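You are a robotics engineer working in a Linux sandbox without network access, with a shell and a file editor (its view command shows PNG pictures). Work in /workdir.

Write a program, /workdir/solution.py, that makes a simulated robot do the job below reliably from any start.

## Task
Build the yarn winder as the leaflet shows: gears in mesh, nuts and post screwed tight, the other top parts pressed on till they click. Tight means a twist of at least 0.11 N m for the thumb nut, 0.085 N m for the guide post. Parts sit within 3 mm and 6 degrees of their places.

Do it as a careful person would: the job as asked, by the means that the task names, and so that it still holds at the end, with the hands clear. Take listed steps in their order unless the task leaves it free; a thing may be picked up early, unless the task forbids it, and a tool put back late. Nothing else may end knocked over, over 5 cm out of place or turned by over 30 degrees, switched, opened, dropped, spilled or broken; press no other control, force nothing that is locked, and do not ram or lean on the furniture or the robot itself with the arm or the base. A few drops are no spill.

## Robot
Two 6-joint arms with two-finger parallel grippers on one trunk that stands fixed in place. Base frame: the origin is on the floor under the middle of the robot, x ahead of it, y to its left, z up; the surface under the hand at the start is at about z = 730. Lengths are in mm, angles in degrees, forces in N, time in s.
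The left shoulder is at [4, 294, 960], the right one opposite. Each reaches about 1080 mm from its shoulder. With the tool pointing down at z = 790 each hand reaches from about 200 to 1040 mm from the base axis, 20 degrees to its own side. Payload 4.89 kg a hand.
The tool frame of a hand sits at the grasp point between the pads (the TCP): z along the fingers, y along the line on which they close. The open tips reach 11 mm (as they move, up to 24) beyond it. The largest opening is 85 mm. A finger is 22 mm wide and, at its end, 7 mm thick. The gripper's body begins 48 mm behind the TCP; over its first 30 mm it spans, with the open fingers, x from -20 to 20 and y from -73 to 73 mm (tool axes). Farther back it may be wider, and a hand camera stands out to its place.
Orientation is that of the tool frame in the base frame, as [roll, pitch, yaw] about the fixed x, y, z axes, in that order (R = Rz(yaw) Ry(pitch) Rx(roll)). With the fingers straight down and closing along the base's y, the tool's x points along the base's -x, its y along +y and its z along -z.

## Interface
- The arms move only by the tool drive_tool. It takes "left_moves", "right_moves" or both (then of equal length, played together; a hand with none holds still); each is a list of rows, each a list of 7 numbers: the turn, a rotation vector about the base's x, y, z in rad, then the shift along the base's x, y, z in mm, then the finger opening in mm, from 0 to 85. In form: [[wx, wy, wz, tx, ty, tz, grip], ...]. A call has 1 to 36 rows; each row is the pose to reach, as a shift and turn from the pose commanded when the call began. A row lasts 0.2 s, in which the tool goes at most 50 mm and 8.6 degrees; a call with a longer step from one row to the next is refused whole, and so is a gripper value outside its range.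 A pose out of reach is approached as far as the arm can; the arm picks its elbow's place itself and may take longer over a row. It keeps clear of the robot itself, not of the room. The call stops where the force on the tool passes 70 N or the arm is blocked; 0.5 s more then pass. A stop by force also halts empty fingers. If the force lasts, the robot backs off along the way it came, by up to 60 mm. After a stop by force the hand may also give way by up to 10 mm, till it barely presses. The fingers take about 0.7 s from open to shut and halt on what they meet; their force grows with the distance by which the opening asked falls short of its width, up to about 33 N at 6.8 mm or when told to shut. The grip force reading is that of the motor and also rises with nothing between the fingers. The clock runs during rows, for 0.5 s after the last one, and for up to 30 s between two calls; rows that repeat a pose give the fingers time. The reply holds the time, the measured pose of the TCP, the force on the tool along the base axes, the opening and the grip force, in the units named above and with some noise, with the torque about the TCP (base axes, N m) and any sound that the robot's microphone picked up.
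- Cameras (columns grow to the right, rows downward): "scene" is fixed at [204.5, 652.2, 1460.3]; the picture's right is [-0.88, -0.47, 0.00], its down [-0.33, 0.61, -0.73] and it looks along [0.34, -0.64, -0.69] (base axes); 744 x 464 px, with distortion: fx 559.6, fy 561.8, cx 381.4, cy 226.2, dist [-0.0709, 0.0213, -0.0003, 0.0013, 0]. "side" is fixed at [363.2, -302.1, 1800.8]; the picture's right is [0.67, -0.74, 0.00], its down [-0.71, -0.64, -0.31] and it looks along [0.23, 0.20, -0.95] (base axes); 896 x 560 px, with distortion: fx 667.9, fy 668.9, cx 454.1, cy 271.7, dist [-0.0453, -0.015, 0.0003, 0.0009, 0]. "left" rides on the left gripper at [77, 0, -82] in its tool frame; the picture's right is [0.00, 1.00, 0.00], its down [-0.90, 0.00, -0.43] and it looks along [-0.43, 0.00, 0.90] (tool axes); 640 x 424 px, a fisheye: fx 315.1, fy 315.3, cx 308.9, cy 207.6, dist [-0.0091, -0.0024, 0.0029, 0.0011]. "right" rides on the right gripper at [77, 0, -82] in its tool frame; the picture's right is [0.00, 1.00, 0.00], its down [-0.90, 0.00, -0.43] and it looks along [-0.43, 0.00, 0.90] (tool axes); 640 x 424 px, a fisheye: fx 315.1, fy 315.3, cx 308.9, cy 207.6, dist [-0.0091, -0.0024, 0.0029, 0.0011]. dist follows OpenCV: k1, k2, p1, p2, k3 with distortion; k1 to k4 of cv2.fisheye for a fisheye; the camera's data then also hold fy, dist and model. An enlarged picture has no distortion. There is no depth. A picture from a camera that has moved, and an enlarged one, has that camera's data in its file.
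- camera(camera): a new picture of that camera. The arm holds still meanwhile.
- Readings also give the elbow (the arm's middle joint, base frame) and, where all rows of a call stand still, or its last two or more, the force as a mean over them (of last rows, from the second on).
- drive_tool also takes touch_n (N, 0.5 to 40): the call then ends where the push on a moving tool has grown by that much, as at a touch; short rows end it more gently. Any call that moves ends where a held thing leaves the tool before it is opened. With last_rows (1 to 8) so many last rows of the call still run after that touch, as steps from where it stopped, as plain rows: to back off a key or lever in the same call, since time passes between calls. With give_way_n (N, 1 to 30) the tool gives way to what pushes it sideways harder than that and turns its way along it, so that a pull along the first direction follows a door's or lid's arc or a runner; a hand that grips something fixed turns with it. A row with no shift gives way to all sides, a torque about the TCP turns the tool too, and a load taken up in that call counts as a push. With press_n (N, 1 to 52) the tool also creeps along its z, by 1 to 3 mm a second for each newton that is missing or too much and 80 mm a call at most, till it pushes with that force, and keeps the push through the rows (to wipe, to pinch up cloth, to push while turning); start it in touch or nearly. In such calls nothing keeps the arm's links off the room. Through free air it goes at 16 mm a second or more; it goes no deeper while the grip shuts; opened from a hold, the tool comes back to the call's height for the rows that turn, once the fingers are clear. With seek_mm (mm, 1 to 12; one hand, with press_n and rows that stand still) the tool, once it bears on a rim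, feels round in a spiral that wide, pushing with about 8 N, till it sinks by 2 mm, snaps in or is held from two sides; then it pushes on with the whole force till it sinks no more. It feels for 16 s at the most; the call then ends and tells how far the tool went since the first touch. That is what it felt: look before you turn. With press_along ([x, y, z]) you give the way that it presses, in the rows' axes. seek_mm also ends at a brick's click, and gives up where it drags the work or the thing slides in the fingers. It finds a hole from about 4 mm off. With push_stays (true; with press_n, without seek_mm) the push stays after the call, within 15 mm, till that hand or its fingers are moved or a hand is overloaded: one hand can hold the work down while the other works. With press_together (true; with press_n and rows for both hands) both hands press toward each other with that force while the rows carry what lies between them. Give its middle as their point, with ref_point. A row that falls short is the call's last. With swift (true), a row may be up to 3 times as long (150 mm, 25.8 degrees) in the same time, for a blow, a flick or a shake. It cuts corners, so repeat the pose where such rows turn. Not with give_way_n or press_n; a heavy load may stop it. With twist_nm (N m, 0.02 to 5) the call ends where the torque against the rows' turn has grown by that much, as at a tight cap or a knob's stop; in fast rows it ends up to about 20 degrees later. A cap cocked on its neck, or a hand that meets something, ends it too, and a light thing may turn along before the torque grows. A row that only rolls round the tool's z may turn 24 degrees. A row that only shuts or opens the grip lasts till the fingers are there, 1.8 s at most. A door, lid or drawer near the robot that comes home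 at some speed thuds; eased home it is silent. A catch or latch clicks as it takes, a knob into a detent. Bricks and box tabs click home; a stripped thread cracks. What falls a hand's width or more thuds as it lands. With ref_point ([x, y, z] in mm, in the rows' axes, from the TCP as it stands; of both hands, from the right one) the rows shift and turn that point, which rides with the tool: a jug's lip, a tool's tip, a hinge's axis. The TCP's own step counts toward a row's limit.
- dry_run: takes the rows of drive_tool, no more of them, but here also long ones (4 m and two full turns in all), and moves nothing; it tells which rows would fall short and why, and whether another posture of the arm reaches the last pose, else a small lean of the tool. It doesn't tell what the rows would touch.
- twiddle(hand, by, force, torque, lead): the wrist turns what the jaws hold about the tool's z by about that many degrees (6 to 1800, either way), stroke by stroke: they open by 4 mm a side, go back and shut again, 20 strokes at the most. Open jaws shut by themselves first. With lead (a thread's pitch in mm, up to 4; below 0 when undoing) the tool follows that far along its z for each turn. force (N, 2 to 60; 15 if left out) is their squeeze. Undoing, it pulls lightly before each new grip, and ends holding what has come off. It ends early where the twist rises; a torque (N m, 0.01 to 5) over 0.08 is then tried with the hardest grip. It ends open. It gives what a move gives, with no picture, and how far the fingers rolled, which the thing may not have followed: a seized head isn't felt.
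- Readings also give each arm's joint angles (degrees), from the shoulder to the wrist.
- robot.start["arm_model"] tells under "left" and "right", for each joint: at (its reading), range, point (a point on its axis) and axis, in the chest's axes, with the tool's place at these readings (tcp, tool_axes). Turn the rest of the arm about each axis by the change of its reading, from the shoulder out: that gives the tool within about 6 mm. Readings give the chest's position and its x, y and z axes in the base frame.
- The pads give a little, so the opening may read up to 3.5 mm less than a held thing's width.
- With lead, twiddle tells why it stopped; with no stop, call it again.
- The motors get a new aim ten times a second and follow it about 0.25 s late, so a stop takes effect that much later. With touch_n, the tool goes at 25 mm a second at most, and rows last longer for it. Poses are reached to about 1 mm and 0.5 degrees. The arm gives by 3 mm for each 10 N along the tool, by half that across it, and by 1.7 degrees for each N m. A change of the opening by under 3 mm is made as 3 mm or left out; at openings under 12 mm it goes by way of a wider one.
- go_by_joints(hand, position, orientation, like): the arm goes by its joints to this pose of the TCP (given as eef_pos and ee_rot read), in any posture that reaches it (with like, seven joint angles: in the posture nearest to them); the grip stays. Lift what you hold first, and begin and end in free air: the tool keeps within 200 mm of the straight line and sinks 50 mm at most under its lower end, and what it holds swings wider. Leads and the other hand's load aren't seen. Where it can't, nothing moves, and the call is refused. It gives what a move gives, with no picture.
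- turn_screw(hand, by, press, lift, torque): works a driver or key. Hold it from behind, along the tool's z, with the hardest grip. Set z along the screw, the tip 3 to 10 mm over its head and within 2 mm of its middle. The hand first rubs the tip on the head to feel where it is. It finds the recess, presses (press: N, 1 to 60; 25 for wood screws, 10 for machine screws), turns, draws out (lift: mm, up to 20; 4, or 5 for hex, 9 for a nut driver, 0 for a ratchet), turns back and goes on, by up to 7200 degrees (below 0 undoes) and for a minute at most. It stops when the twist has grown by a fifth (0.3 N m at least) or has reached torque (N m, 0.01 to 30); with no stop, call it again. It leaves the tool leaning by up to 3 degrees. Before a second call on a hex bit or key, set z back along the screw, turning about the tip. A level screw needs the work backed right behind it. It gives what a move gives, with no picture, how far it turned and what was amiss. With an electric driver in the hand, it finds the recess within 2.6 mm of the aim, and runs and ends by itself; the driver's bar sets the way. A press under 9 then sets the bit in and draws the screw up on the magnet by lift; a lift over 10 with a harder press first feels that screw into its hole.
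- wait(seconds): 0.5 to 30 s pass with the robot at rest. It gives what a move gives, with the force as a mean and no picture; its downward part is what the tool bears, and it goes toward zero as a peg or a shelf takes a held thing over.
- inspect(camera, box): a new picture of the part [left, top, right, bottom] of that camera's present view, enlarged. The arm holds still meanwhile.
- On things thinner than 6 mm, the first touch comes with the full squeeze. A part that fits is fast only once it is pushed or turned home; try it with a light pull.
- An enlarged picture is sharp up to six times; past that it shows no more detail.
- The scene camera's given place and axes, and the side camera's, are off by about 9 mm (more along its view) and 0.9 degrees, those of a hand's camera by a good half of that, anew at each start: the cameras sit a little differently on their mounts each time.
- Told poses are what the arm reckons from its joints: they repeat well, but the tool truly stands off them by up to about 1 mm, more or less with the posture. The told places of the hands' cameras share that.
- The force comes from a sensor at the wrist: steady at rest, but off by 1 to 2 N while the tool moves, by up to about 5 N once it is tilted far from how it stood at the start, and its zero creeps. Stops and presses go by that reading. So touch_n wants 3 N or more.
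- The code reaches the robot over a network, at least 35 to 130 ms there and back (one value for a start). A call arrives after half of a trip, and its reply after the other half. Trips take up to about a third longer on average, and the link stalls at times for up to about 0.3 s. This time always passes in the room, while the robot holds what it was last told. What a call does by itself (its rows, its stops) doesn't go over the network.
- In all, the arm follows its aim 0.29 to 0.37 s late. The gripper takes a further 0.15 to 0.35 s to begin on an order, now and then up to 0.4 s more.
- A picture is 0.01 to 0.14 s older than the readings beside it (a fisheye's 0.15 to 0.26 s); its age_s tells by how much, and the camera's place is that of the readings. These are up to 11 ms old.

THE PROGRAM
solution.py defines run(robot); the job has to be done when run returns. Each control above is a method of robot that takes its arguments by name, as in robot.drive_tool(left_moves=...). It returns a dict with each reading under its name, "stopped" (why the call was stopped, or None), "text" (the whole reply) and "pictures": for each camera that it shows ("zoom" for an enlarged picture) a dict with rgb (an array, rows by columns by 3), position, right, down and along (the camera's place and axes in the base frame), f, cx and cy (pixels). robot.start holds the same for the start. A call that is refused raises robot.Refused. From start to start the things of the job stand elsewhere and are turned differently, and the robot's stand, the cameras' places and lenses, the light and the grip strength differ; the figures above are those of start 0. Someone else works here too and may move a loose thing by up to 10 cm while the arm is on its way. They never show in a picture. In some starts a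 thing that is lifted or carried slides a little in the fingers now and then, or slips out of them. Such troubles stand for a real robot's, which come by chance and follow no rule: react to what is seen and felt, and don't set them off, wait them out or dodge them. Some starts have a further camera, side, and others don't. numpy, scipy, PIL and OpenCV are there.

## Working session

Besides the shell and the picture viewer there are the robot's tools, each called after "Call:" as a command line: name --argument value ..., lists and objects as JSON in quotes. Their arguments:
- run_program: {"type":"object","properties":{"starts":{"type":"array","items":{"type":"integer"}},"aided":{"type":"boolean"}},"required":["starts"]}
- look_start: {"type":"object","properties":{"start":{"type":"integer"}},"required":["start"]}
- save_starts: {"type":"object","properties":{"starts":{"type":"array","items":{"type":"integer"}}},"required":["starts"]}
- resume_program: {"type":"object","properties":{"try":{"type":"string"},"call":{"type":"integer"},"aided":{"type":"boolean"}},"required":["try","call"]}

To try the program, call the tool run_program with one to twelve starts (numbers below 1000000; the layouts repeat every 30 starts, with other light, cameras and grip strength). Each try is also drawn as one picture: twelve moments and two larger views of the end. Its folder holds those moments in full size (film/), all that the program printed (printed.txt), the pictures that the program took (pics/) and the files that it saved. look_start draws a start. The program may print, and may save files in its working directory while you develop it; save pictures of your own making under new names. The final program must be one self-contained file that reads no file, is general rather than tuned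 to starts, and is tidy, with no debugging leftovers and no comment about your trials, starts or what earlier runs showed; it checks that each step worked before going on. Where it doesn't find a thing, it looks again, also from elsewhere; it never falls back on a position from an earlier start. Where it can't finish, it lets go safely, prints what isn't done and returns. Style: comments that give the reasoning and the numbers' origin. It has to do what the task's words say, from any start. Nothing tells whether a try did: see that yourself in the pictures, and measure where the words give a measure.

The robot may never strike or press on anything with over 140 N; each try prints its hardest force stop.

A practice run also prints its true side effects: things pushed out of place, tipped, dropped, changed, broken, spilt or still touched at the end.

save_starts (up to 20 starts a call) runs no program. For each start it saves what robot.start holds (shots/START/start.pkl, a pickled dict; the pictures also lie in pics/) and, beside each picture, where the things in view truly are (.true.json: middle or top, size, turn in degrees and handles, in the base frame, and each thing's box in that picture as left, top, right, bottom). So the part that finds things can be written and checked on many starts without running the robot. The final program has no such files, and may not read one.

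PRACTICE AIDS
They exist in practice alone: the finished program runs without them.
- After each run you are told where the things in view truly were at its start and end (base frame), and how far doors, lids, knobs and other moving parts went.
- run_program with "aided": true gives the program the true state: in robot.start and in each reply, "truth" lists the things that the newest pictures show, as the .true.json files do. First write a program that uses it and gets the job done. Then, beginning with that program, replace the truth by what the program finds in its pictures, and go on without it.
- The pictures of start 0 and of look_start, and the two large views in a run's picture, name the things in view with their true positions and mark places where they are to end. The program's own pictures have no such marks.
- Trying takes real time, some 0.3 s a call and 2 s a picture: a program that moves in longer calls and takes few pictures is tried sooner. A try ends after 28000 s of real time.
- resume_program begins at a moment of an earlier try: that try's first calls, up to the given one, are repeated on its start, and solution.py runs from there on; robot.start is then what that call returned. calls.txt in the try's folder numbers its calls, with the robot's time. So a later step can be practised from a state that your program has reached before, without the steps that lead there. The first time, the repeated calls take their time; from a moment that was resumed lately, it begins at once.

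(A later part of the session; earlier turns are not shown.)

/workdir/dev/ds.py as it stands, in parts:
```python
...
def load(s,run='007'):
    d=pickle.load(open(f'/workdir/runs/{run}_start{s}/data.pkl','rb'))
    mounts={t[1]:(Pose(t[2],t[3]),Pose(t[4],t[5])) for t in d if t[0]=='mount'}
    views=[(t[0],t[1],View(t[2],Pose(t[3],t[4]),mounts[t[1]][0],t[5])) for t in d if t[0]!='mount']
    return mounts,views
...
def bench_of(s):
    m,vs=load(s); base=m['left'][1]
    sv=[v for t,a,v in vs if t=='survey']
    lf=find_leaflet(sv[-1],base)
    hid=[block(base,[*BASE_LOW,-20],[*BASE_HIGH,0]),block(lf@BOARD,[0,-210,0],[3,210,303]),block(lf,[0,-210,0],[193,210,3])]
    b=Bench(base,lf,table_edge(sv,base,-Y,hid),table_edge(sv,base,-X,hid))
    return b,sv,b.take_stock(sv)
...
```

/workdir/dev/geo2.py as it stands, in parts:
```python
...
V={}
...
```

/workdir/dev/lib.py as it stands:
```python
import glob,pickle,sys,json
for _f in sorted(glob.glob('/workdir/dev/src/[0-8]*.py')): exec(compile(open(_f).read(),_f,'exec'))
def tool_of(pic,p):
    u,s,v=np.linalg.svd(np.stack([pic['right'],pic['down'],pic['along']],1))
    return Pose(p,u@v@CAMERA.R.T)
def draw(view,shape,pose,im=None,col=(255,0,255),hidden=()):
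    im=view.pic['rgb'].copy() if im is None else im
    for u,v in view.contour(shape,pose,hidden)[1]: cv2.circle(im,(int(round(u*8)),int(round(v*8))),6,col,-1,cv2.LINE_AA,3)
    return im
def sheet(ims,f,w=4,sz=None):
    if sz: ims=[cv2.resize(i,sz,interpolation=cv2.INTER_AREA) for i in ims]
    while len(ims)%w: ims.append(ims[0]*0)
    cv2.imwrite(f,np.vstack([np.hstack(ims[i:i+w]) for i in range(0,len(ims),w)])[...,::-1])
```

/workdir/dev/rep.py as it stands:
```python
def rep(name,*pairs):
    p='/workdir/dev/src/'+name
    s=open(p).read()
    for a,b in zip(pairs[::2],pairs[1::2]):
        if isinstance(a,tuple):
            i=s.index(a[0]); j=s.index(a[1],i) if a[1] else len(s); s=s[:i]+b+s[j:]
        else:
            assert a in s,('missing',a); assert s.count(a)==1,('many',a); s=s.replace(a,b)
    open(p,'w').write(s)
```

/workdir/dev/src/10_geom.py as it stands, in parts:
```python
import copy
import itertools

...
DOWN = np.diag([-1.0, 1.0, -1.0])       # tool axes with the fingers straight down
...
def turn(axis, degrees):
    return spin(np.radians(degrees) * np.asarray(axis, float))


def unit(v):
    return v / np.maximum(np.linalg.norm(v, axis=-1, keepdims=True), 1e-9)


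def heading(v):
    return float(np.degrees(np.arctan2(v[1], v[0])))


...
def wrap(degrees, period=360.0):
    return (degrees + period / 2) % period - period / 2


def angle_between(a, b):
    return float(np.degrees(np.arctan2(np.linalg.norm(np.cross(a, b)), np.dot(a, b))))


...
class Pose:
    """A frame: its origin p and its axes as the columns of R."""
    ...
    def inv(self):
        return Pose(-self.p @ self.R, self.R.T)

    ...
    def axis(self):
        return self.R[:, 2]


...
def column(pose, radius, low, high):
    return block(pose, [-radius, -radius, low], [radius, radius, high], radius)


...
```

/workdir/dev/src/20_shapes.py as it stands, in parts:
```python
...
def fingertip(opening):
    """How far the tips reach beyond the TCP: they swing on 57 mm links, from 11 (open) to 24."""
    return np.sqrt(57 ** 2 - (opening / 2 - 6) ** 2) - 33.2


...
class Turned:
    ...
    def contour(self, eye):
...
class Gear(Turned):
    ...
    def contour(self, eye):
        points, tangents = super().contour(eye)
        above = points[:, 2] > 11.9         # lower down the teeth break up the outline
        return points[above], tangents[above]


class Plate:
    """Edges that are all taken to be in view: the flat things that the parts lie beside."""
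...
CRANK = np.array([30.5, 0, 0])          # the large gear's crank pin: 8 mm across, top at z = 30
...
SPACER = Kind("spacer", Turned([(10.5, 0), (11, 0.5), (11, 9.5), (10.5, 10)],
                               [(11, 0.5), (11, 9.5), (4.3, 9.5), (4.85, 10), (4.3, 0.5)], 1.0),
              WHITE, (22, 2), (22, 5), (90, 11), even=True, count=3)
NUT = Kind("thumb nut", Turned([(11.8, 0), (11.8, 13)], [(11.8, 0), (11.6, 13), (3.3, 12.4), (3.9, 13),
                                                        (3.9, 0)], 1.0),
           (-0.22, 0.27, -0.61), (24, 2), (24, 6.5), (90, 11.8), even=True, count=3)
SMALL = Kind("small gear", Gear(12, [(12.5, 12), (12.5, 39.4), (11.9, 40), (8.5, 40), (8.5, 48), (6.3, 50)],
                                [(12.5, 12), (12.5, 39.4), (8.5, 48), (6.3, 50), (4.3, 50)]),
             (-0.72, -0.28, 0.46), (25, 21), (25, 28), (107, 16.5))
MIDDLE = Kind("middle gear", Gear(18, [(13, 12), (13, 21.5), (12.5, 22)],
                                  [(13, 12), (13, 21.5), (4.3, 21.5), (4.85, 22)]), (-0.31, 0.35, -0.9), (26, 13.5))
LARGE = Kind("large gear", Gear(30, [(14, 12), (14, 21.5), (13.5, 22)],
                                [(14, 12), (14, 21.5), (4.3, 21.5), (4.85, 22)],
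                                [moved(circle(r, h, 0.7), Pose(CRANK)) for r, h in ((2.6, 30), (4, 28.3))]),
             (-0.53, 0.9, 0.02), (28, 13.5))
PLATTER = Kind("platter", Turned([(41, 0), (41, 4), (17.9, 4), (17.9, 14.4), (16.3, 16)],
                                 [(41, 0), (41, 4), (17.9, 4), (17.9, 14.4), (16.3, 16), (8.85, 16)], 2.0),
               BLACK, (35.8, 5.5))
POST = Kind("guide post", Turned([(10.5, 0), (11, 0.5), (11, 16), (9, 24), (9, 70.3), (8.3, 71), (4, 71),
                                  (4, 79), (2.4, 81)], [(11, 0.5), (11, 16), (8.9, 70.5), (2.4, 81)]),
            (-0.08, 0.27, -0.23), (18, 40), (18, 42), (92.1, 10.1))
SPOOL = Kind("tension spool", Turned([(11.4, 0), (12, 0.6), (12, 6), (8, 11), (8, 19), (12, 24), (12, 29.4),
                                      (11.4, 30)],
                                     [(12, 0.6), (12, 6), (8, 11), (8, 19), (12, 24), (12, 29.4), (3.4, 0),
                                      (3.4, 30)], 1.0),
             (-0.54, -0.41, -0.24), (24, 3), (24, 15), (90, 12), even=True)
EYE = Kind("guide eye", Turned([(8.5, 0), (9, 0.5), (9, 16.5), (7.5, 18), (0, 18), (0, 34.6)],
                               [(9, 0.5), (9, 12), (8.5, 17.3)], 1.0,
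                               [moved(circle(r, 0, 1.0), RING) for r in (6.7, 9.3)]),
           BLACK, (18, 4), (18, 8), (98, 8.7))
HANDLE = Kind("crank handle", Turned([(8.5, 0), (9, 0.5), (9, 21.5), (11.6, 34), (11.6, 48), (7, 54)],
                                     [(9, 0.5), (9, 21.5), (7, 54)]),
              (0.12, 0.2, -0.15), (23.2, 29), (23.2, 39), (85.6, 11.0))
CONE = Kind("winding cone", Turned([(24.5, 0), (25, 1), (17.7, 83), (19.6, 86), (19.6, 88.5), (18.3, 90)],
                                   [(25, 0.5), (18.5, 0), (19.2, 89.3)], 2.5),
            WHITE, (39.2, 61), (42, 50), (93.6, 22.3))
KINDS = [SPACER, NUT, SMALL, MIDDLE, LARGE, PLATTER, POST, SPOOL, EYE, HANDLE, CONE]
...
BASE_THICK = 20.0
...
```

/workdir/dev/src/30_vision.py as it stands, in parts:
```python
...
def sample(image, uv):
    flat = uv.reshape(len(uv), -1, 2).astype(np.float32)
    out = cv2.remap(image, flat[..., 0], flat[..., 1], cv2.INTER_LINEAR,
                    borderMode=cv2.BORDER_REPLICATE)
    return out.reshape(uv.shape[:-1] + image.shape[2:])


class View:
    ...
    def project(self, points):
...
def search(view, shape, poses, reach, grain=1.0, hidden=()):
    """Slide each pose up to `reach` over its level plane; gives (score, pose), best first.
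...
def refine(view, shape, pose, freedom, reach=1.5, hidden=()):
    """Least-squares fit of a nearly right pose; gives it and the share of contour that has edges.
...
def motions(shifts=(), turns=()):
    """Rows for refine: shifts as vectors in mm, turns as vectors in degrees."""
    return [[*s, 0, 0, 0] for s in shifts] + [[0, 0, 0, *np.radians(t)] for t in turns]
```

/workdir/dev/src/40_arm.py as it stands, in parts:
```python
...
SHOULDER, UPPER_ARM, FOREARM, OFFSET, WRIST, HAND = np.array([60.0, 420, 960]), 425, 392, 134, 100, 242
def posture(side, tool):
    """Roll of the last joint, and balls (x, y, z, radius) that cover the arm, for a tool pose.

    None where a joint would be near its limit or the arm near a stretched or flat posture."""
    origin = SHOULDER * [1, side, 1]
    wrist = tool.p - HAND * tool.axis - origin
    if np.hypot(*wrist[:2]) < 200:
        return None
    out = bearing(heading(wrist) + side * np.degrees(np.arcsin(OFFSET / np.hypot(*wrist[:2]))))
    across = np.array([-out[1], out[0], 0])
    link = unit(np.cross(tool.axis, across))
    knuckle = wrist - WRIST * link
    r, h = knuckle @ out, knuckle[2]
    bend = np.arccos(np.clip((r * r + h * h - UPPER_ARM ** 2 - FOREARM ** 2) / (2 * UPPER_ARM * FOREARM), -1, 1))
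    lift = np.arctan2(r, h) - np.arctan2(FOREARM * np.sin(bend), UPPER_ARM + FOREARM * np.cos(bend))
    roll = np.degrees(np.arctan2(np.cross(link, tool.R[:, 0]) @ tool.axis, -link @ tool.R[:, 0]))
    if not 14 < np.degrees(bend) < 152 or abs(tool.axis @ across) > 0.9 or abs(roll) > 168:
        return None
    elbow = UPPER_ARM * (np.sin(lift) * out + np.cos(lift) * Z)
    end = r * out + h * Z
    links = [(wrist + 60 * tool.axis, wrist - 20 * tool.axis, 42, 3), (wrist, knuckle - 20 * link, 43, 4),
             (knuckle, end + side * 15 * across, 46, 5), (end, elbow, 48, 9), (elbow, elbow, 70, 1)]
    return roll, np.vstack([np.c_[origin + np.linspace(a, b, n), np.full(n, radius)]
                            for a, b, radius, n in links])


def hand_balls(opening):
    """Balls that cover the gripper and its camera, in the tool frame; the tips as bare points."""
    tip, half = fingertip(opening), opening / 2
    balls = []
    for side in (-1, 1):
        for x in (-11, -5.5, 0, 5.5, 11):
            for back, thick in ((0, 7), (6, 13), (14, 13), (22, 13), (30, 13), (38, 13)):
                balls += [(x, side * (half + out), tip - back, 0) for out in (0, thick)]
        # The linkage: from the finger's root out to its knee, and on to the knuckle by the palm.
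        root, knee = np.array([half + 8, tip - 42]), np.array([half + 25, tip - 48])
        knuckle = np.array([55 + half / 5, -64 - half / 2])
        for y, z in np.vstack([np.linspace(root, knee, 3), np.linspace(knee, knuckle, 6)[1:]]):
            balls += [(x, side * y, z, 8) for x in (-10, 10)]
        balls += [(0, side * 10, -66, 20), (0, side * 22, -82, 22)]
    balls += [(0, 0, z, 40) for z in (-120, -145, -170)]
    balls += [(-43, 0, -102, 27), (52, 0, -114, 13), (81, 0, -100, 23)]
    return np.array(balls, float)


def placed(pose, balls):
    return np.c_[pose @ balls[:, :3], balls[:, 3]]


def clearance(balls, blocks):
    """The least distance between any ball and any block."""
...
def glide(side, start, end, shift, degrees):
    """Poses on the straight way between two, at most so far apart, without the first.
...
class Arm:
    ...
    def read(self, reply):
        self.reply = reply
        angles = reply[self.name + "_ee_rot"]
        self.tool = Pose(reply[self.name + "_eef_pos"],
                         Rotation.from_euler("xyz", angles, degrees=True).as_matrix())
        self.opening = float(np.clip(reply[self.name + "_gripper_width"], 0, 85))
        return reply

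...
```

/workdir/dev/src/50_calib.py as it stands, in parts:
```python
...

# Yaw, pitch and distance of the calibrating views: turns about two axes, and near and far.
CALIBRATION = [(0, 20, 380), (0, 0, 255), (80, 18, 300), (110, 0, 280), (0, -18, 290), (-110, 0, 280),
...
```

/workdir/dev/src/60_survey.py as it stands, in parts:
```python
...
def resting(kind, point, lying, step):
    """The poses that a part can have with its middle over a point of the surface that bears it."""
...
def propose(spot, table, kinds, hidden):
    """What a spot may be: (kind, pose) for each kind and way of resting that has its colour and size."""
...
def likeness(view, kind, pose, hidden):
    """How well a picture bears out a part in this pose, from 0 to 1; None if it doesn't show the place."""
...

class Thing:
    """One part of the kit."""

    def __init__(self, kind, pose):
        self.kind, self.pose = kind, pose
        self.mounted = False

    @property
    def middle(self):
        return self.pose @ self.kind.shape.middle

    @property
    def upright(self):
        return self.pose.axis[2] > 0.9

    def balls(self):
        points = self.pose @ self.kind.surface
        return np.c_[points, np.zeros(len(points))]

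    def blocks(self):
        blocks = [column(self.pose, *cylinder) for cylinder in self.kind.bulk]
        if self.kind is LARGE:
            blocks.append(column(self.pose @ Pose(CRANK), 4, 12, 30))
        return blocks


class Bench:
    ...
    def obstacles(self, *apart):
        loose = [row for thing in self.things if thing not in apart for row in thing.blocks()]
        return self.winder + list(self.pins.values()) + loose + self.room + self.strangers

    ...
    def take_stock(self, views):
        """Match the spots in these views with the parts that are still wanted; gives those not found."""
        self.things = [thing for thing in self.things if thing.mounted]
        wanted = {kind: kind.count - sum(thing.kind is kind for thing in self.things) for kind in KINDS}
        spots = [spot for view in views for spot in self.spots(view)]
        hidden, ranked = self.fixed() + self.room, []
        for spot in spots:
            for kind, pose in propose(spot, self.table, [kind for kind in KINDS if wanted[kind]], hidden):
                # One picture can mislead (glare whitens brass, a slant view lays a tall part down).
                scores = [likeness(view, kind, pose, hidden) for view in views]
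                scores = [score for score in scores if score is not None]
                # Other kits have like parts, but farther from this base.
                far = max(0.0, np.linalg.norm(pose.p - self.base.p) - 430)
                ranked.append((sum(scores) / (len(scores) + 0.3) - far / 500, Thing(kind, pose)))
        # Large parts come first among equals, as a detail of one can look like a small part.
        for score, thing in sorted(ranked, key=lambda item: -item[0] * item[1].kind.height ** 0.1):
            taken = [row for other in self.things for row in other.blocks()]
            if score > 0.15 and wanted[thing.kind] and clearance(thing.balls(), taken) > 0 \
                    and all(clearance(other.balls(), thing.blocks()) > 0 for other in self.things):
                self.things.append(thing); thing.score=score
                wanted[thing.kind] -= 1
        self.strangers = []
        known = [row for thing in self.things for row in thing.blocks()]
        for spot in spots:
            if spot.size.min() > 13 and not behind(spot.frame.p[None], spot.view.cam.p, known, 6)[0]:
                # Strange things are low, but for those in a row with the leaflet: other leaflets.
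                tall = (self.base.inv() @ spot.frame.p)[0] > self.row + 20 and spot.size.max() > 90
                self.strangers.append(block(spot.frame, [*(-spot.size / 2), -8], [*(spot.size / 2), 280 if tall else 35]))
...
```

```bash
cd /workdir
python3 - <<'EOF'
exec(open('/workdir/dev/rep.py').read())
rep('20_shapes.py','(24, 3), (24, 15), (90, 12)','(24, 3), (24, 13.7), (90, 12)','(18, 4), (18, 8), (98','(18, 4), (18.3, 12.3), (98','(42, 50)','(42.7, 55)')
rep('40_arm.py',"def hand_balls(opening):","@functools.lru_cache\ndef hand_balls(opening):","abs(roll) > 168","abs(roll) > 170")
rep('10_geom.py',"import itertools","import functools\nimport itertools")
rep('50_calib.py',("# Yaw, pitch and distance of the calibrating views",None),'''# Yaw, pitch, distance and sideways shift of the calibrating views: turns about two axes tell the
# camera's place, near and far its tilt, and the shifts its roll from the base's yaw.
CALIBRATION = [(0, 20, 380, 110), (0, 10, 330, -110), (0, 0, 255, 0), (80, 18, 300, 30), (110, 0, 280, -30),
               (0, -18, 290, 0), (-110, 0, 280, 30), (-80, 18, 300, -30)]


''')
rep('60_survey.py',"""            for kind, pose in propose(spot, self.table, [kind for kind in KINDS if wanted[kind]], hidden):
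""","""            for kind, pose in propose(spot, self.table, [kind for kind in KINDS if wanted[kind]], hidden):
                if any(other.kind is kind and np.linalg.norm(other.pose.p - pose.p) < 3 for _, other in ranked):
                    continue
""","; thing.score=score","")
EOF
cat > dev/src/70_plan.py <<'EOF'
# ---------------------------------------------------------------------------------------------
# Planning: where the hand takes a part, where it sets it down, and the way between
# ---------------------------------------------------------------------------------------------
PAD = 11.0          # half the width of a finger
SKIM = 1.6          # the fingertips stay this far over the table, whose height is known to 1 mm
HOVER = 65.0        # the hand looks at a part from this far short of it


class Grasp:
    """A way to hold a part: `about` turns the hand round its axis and `pitch` off that axis."""

    def __init__(self, kind, pose, about, pitch, table):
        self.kind, self.about, self.pitch = kind, about, pitch
        upright = pose.axis[2] > 0.7
        self.width, height = kind.grip if upright else kind.side
        R = pose.R @ turn(Z, about) @ turn(Y, pitch) @ DOWN
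        tip = pose @ (height * Z)
        dip = PAD * abs(R[2, 0])            # how much lower than its middle a slanting fingertip ends
        if upright:
            # A slanting pad meets a low part with its lower corner.
            inward = min(1.0, abs(pitch) / 50) * PAD * R[:, 0] * np.sign(R[2, 0])
            tip = tip + inward * [1, 1, 0] + dip * Z
        else:
            tip = tip + R[:, 2] * (tip[2] - table - SKIM - dip) / -R[2, 2]      # as deep as the table allows
        self.tool = Pose(tip - fingertip(self.width) * R[:, 2], R)
        self.hold = self.tool.inv() @ pose
        self.opening = self.width + 14

    @property
    def hover(self):
        return self.tool + -HOVER * self.tool.axis


class Planner:
    """Collision checks for one arm, with the parts in `apart` taken off the table."""

    def __init__(self, bench, arm, other, *apart):
        self.bench, self.arm, self.table = bench, arm, arm.base.p[2] - BASE_THICK
        self.blocks = np.array(bench.obstacles(*apart))
        # The idle arm is parked by the time that this one comes near.
        self.tall = np.array([*bench.room, column(Pose(other.park.p), 110, -30, 500)])

    def gap(self, tool, opening, load=None):
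        """Room left round the hand, its load and the arm; below 0 if the pose can't be had."""
        arm = posture(self.arm.side, tool)
        if arm is None:
            return -np.inf
        hand = placed(tool, hand_balls(round(opening)))
        if (hand[:, 2] - hand[:, 3]).min() < self.table + SKIM - 0.7:
            return -np.inf
        if load is not None:
            hand = np.vstack([hand, placed(tool, load)])
        links = min(clearance(arm[1], self.blocks), clearance(arm[1], self.tall),
                    (arm[1][:, 2] - arm[1][:, 3]).min() - self.table)
        return min(clearance(hand, self.blocks), links - 5)

    def cost(self, poses, opening):
        """What speaks against working in these poses: little room, a wound-up wrist, a long reach."""
        room = np.inf
        for pose in poses:
            room = min(room, self.gap(pose, opening))
            if room < 1.5:
                return np.inf
        roll = posture(self.arm.side, poses[0])[0]
        reach = np.linalg.norm((poses[0].p - SHOULDER * [1, self.arm.side, 1])[:2])
        return 12 / min(room, 20) + (roll / 140) ** 4 + abs(roll) / 500 + (reach / 900) ** 4

    def grasps(self, kind, pose, ways):
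        """The feasible ones of these (about, pitch) as (cost, grasp), the best first."""
        found = []
        for about, pitch in ways:
            grasp = Grasp(kind, pose, about, pitch, self.table)
            if kind is LARGE and abs(wrap(about, 180)) > 40:
                continue                    # a finger would come down on the crank pin
            for slack, penalty in ((14, 0), (8, 1.5)):
                grasp.opening = grasp.width + slack
                halfway = grasp.tool + -20 * grasp.tool.axis
                cost = self.cost([grasp.tool, halfway, grasp.hover], grasp.opening)
                if cost < np.inf:
                    found.append((cost + penalty, grasp))
                    break
        return sorted(found, key=lambda item: item[0])

    def route(self, start, goal, opening, load=None):
        """Corners of the lowest free way to the goal; None if there is none.

        A low way keeps a part's fall short if it slips."""
        shoulder = SHOULDER * [1, self.arm.side, 1]
        ends = [self.gap(pose, opening, load) for pose in (start, goal)]
        top = max(start.p[2], goal.p[2])
        detours = sorted(itertools.product((0, 15, 35, 60, 100, 150, 220), (0, 70, 160, 280)),
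                         key=lambda d: d[0] + d[1])
        for rise, back in [(None, 0)] + detours:
            corners = [goal]
            if rise is not None:
                lifted = [Pose([*pose.p[:2], top + rise], pose.R) for pose in (start, goal)]
                drawn = [pose + back * unit((shoulder - pose.p) * [1, 1, 0]) for pose in lifted]
                # At arm's length the hand can only rise as it draws back.
                lifted = [pose if posture(self.arm.side, pose) else None for pose in lifted]
                corners = [pose for pose in (lifted[0], *(drawn if back else ()), lifted[1], goal) if pose]
            poses = [pose for a, b in zip([start] + corners, corners) for pose in glide(self.arm.side, a, b, 15, 8)]
            # 12 mm of room allow for cut corners; near the ends there needn't be more than they have.
            needs = [min(12, *(max(gap, 0) - 1 + 0.15 * np.linalg.norm(pose.p - end.p)
                               for gap, end in zip(ends, (start, goal)))) for pose in poses]
            order = np.argsort(np.arange(len(poses)) % 7, kind="stable")
            if all(self.gap(poses[i], opening, load) >= needs[i] for i in order):
                return corners
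        return None

    def free_places(self, near):
        """Bare places on the table in front of the base, the roomy ones near that point first."""
        base, low = self.bench.base, self.bench.limits[0]
        places = [base @ [x, y, -BASE_THICK] for x in np.arange(-125, low[0] + 90, -40) for y in range(-280, 400, 40)]
        rated = []
        for place in places:
            place[2] = self.table
            room = clearance(np.r_[place + 10 * Z, 0][None], self.blocks)
            if room > 55:
                rated.append((np.linalg.norm(place - near) - 4 * min(room, 95), place))
        return [place for _, place in sorted(rated, key=lambda item: item[0])]


def ways_to_hold(upright, purpose):
    """Ways to try, as (about, pitch): to "mount" a part, to "stand" it up, or just to "shift" it."""
    if upright:
        pitches = (0,) if purpose == "mount" else (0, 14, -14, 26, -26, 38)
        return [(about, pitch) for pitch in pitches for about in range(0, 360, 15)]
    if purpose == "stand":
        # The hand leans 32 degrees to the part's top end and ends 58 degrees the other way, camera
        # uppermost: that shares the quarter turn so that neither camera nor body meets the table.
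        return [(180, 58)]
    return [(about, sign * pitch) for pitch in (90, 76, 104, 62, 118, 50, 130) for about, sign in ((180, 1), (0, -1))]


EOF
```

```text
(no output)
```

```bash
cd /workdir && python3 - <<'EOF'
exec(open('/workdir/dev/rep.py').read())
rep('70_plan.py',"abs(wrap(about, 180)) > 40","abs(wrap(about, 180)) > 45")
rep('60_survey.py',"class Thing:",'''def fit_resting(view, kind, point, reach, hidden):
    """The exact pose of a part near a point of the surface that bears it, with its likeness."""
    results = []
    for lying in (False, True) if kind.rest else (False,):
        found = search(view, kind.shape, resting(kind, point, lying, 8), reach, 0.7, hidden)
        # A lying part looks much the same end for end, so the best pose of either way is tried.
        reverse = [item for item in found if item[1].axis @ found[0][1].axis < 0]
        for _, pose in found[:1] + reverse[:1]:
            freedom = motions([3 * X, 3 * Y, 0.3 * Z], [5 * Z] if lying or len(found) > 1 else [])
            results.append(refine(view, kind.shape, pose, freedom, 1.5, hidden))
    pose, support = max(results, key=lambda item: item[1])
    if kind is LARGE:
        # The teeth leave the turn open by multiples of 12 degrees; the steel crank pin settles it.
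        poses = [pose @ Pose([0, 0, 0], turn(Z, a)) for a in range(0, 360, 12)]
        pin = CRANK + np.arange(20, 31)[:, None] * Z
        pose = min(poses, key=lambda p: sample(view.colour, view.project(p @ pin))[:, 1].mean())
    return pose, support


class Thing:''')
EOF
cat dev/geo2.py | head -30; cat > /tmp/a.py <<'EOF'
exec(open('/workdir/dev/lib.py').read())
cal=pickle.load(open('/workdir/dev/cal2.pkl','rb')); print(cal)
for r in ('004_start0','006_start1'):
    print([(t[0],t[1]) for t in pickle.load(open(f'/workdir/runs/{r}/data.pkl','rb')) if 'top' in t[0] or 'side' in t[0]])
EOF
python3 /tmp/a.py
```

```text
exec(open('/workdir/dev/lib.py').read())
C=pickle.load(open('dev/cal2.pkl','rb'))
V={}
for run in('004_start0','006_start1'):
    for n,s,p,mp,*_ in pickle.load(open(f'runs/{run}/data.pkl','rb')):
        x=C[run,s]; v=View(p,tool_of(p,mp),CAMERA@Pose(x[:3],spin(x[3:6])),85); v.table=x[8]-20; V[run[2]+n]=v
def rect(v,O,a,b,ra,rb,res,grid=5):
    A,Bb=np.meshgrid(np.arange(*ra,res),np.arange(*rb,res))
    im=sample(v.pic['rgb'],v.project(O+A[...,None]*a+Bb[...,None]*b)).copy()
    return im
def lying(c,yaw,tilt,H):
    R=turn(Z,yaw)@turn(Y,tilt); return Pose(np.array(c)-R[:,2]*H/2,R)
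if __name__=="__main__":
  for n,c,yaw,tilt,H in [('4post_top',[748,134,740.4],129,92,81),('4handle_top',[497,-189,741],-105,86,54),('6spool_top',[571,-365,742],23,90,30),('6cone_top',[507,234,752],140,94,90),('4eye_top',[817,295,738],167,98,36)]:
    v=V[n]; P=lying(np.array(c)+[0,0,v.table-730],yaw,tilt,H)
    res=.05; hs=np.arange(-6,H+6,res); ws=np.arange(-30,30,res) if 'cone' in n else np.arange(-16,16,res)
    A,Bb=np.meshgrid(hs,ws); uv=v.project(P.p+A[...,None]*P.axis+Bb[...,None]*P.R[:,1])
    e=cv2.GaussianBlur(sample(v.edges,uv),(0,0),2); g=np.linalg.norm(np.gradient(e,axis=0)*[.5,1,1],axis=-1); gx=np.linalg.norm(np.gradient(e,axis=1),axis=-1)
    m=len(ws)//2; k=int((6 if 'eye' not in n else 7)/res)
    print(n,' '.join(f"{hs[i]:.0f}:{(ws[m+k+g[m+k:,i].argmax()]-ws[g[:m-k,i].argmax()])/2:.2f}" for i in range(100,len(hs)-100,30 if H<60 else 60)))
    im=sample(v.pic['rgb'],uv); 
    for x in range(-5,H+6,5):
        for y in range(-25,30,5): cv2.circle(im,(int((x+6)/res),int((y-ws[0])/res)),4 if x%10==0 and y==0 else 2,(255,0,0),-1)
    cv2.imwrite(f'/tmp/{n}.png',cv2.resize(im,None,fx=.6,fy=.6,interpolation=cv2.INTER_AREA)[...,::-1])
  ims=[cv2.imread(f'/tmp/{n}.png') for n in('4post_top','4handle_top','6spool_top','4eye_top')]
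  W=np.zeros((768,1700,3),np.uint8)
  for im,(y,x) in zip(ims,[(0,0),(384,0),(384,800),(0,1120)]): W[y:y+im.shape[0],x:x+im.shape[1]]=im
  cv2.imwrite('/tmp/a.png',W)
{('006_start1', 'left'): array([ 2.70422736e+00,  2.15609861e+00,  1.11477308e-01, -3.62177191e-03,
        6.45284045e-03,  1.04475301e-03,  6.70619731e+02, -4.59438202e+01,
        7.49113820e+02,  1.52498659e-03]), ('006_start1', 'right'): array([ 5.89665871e+00, -1.09044995e+00,  8.71794221e-01, -5.65848082e-03,
       -1.35260722e-03,  2.85232837e-03,  6.69071442e+02, -4.64722927e+01,
        7.49715048e+02, -6.70912158e-03]), ('004_start0', 'left'): array([-6.99059753e+00, -3.12923809e-02,  7.16161221e+00,  1.51283255e-03,
       -3.27291688e-03, -9.38621397e-03,  6.20043627e+02, -4.60271057e+01,
        7.49832056e+02,  6.76085488e-03]), ('004_start0', 'right'): array([-9.35872295e-01,  8.01814377e-01, -1.67765455e+00,  1.74771794e-04,
        1.21225165e-02, -6.90438734e-03,  6.20312398e+02, -4.61945577e+01,
        7.51241132e+02,  1.17726904e-02])}
[('cone_top', 'left'), ('cone_side', 'left'), ('platter_top', 'left'), ('platter_side', 'left'), ('post_top', 'left'), ('post_side', 'left'), ('eye_top', 'left'), ('eye_side', 'left'), ('nut_top', 'left'), ('nut_side', 'left'), ('handle_top', 'right'), ('handle_side', 'right'), ('middle_top', 'right'), ('middle_side', 'right'), ('spacer_top', 'right'), ('spacer_side', 'right'), ('large_top', 'right'), ('large_side', 'right'), ('small_top', 'right'), ('small_side', 'right'), ('spool_top', 'right'), ('spool_side', 'right')]
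[('pins_a_side', 'left'), ('pins_a_top', 'left'), ('pins_b_side', 'left'), ('pins_b_top', 'left'), ('pins_c_side', 'left'), ('pins_c_top', 'left'), ('cone_top', 'left'), ('cone_side', 'left'), ('spool_top', 'right'), ('spool_side', 'right')]
```

```bash
cd /workdir && cat > /tmp/a.py <<'EOF'
__name__='x'
exec(open('/workdir/dev/geo2.py').read())
import time
L={'cone':(CONE,450,225),'platter':(PLATTER,606,193),'post':(POST,748,134),'eye':(EYE,817,295),'nut':(NUT,583,300),'handle':(HANDLE,497,-189),'middle':(MIDDLE,447,-79),'spacer':(SPACER,550,-279),'large':(LARGE,659,-246),'small':(SMALL,765,-67),'spool':(SPOOL,920,-283)}
ims=[]
for n,(k,x,y) in L.items():
    for w in ('top','side'):
        v=V['4'+n+'_'+w]; t0=time.process_time()
        pose,sup=fit_resting(v,k,np.array([x+3,y-3,v.table]),12,())
        print(n,w,round(sup,2),(pose@k.shape.middle).round(1),'tilt',round(angle_between(pose.axis,Z)),'dir',round(heading(pose.axis if pose.axis[2]<.9 else pose.R[:,0]),1),'like',likeness(v,k,pose,()),round(time.process_time()-t0,1))
        ims.append(draw(v,k.shape,pose))
sheet(ims,'/tmp/o.png',6,(320,320))
EOF
python3 /tmp/a.py
```

```text
cone top 0.63 [450.3 224.7 752. ] tilt 94 dir -54.6 like 0.5754596238965755 0.1
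cone side 0.64 [450.2 225.1 752.1] tilt 94 dir -54.1 like 0.5654047613463044 0.1
platter top 0.88 [605.4 193.8 738.3] tilt 0 dir 0.0 like 0.6712785959248118 0.1
platter side 0.54 [605.6 193.8 738.2] tilt 0 dir 0.0 like 0.5880484020667279 0.1
post top 0.67 [748.6 134.2 739.6] tilt 92 dir 130.2 like 0.6119462282674124 0.2
post side 0.69 [748.  133.9 740.1] tilt 92 dir 130.4 like 0.5626658042760654 0.2
eye top 0.44 [817.5 295.  738.4] tilt 98 dir 168.2 like 0.431877040349467 0.3
eye side 0.48 [817.3 295.7 738.1] tilt 98 dir 167.2 like 0.42162787841497523 0.3
nut top 0.76 [583.  300.  736.3] tilt 0 dir 0.0 like 0.6758521336304607 0.1
nut side 0.65 [583.1 300.1 735.9] tilt 0 dir 0.0 like 0.6798501383955328 0.1
handle top 0.71 [ 497.1 -189.   742. ] tilt 86 dir 75.3 like 0.5728632088553153 0.1
handle side 0.72 [ 497.  -188.8  742. ] tilt 86 dir 75.7 like 0.5743700926503025 0.2
middle top 0.75 [446.8 -78.8 741.9] tilt 0 dir 4.7 like 0.6984610310852459 0.1
middle side 0.49 [444.  -78.3 742.1] tilt 0 dir 4.8 like 0.5177802072271359 0.1
spacer top 0.86 [ 550.8 -279.4  736.3] tilt 0 dir 0.0 like 0.7197981144865656 0.1
spacer side 0.8 [ 550.2 -279.2  736.3] tilt 0 dir 0.0 like 0.5585240743478147 0.1
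large top 0.57 [ 659.8 -246.1  742.4] tilt 0 dir 27.1 like 0.7270304244773522 0.1
large side 0.48 [ 657.6 -245.8  741.7] tilt 0 dir -20.8 like 0.41306692244944593 0.1
small top 0.39 [764.2 -67.5 756.2] tilt 0 dir 4.1 like 0.4130020780378875 0.2
small side 0.36 [765.2 -66.3 756.1] tilt 0 dir 25.2 like 0.4026959555514962 0.2
spool top 0.36 [ 908.7 -284.6  743.2] tilt 90 dir 178.1 like 0.008220738405841005 0.2
spool side 0.4 [ 928.  -279.1  743.3] tilt 90 dir 146.6 like 0.009809139209360322 0.2
```

View /tmp/o.png

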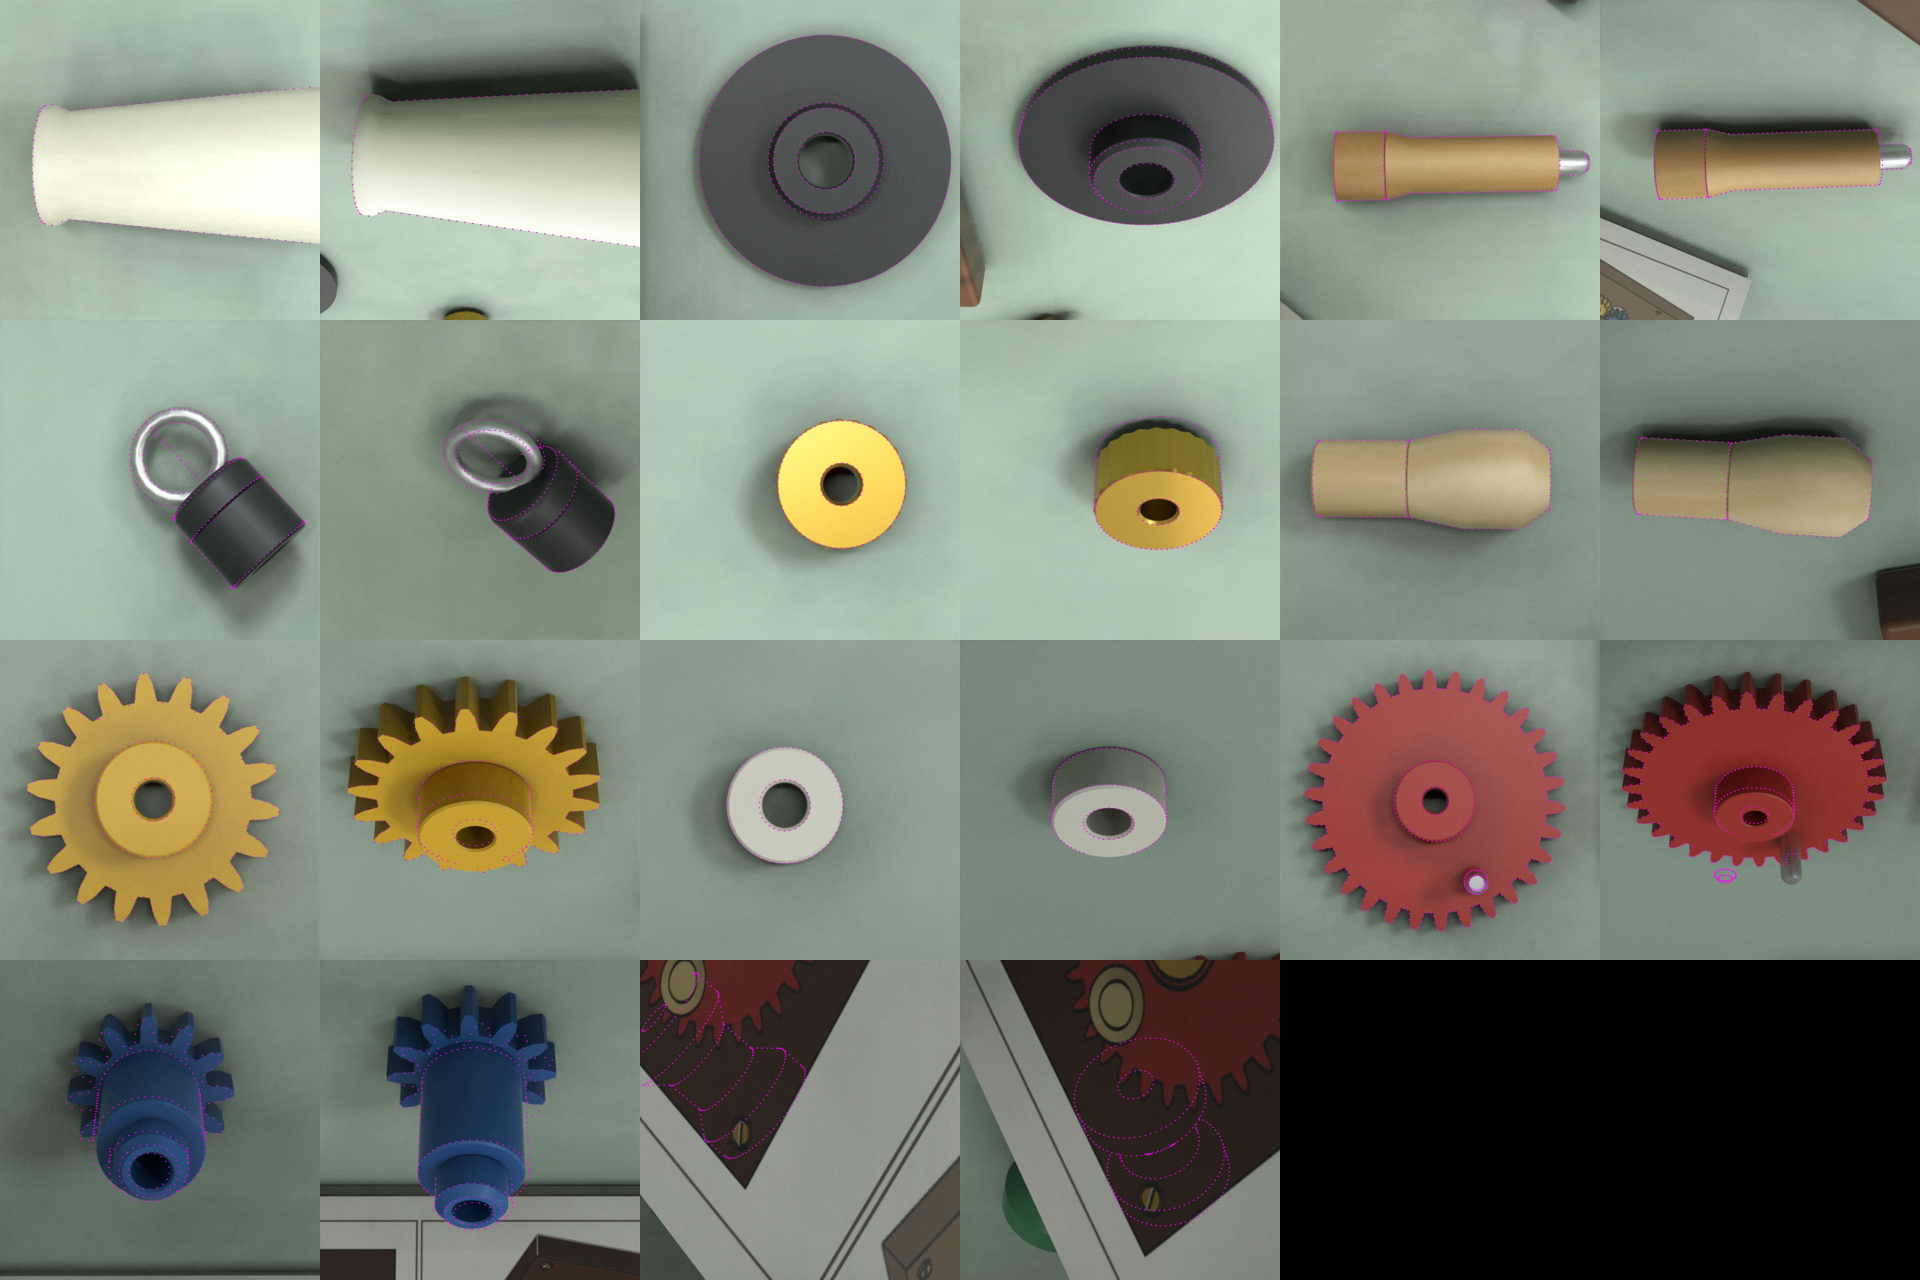

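```bash
cd /workdir && cat > /tmp/a.py <<'EOF'
__name__='x'
exec(open('/workdir/dev/geo2.py').read())
L={'middle':(MIDDLE,446.8,-78.8,4.7),'large':(LARGE,659.8,-246.1,27.1),'small':(SMALL,765,-67,2)}
ims=[]
for n,(k,x,y,a) in L.items():
    pts,tan=k.shape.fixed
    r=np.hypot(pts[:,0],pts[:,1])
    groups={'teeth':(abs(pts[:,2]-12)<.01)&(r>k.shape.radii[0]-.2)&(r>13.05+(k is LARGE))}
    for z in sorted(set(pts[:,2].round(2))):
        for rr in sorted(set(r[abs(pts[:,2]-z)<.01].round(2))):
            if rr<14.5 and (z>12 or rr in(12.5,13,14)): groups[f'r{rr}z{z}']=(abs(pts[:,2]-z)<.01)&(abs(r-rr)<.01)
    v=V['4'+n+'_side']; vt=V['4'+n+'_top']
    for g,m in groups.items():
        if m.sum()<12: continue
        sh=Plate([(pts[m],tan[m])]); sh.middle=pts[m].mean(0)
        def sc(v,p):
            _,uv,nn=v.contour(sh,p); im=cv2.GaussianBlur(v.edges,(0,0),1)
            s=np.linalg.norm(sample(im,uv+nn)-sample(im,uv-nn),axis=-1); return (s/(s+.06)).mean()
        zs=np.arange(-4,4.01,.2)
        S=np.array([max(sc(v,Pose([x,y+dy,v.table+dz],turn(Z,a+da))) for dy in(-.6,-.3,0,.3,.6) for da in ((-1,0,1) if g=='teeth' else (0,))) for dz in zs])
        pk=[i for i in range(1,len(zs)-1) if S[i]>S[i-1] and S[i]>=S[i+1]]; pk=sorted(pk,key=lambda i:-S[i])[:2]
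        print(n,g,[(round(zs[i],1),round(float(S[i]),2)) for i in pk])
    print(unit(v.cam.p-[x,y,731]).round(2),unit(vt.cam.p-[x,y,731]).round(2))
    for w in (vt,v): ims.append(draw(w,k.shape,Pose([x,y,v.table],turn(Z,a))))
sheet(ims[1::2]+ims[4:5],'/tmp/o.png',4,(480,480))
EOF
python3 /tmp/a.py
```

```text
middle teeth [(np.float64(-2.4), 0.79), (np.float64(1.4), 0.37)]
middle r13.0z12.0 [(np.float64(-2.2), 0.61), (np.float64(-1.6), 0.6)]
middle r4.3z21.5 [(np.float64(-0.4), 0.93), (np.float64(0.6), 0.7)]
middle r13.0z21.5 [(np.float64(-0.4), 0.8), (np.float64(-2.6), 0.39)]
middle r4.85z22.0 [(np.float64(-0.4), 0.82), (np.float64(1.0), 0.45)]
[-0.75 -0.    0.66] [ 0. -0.  1.]
large teeth [(np.float64(-2.4), 0.83), (np.float64(0.2), 0.41)]
large r14.0z12.0 [(np.float64(-2.2), 0.62), (np.float64(1.4), 0.54)]
large r4.3z21.5 [(np.float64(-0.4), 0.92), (np.float64(-2.2), 0.48)]
large r14.0z21.5 [(np.float64(-0.4), 0.7), (np.float64(-3.0), 0.43)]
large r4.85z22.0 [(np.float64(-0.2), 0.8), (np.float64(0.8), 0.56)]
[-0.74 -0.01  0.67] [-0.   -0.01  1.  ]
small teeth [(np.float64(-2.2), 0.64), (np.float64(1.4), 0.42)]
small r12.5z12.0 [(np.float64(-1.8), 0.52), (np.float64(2.2), 0.44)]
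small r12.5z39.4 [(np.float64(0.2), 0.61), (np.float64(1.2), 0.54)]
small r8.5z48.0 [(np.float64(0.0), 0.69), (np.float64(-1.4), 0.55)]
small r4.3z50.0 [(np.float64(-0.6), 0.89), (np.float64(1.2), 0.67)]
small r6.3z50.0 [(np.float64(0.0), 0.67), (np.float64(-3.6), 0.52)]
[-0.72 -0.01  0.7 ] [-0.39 -0.    0.92]
```

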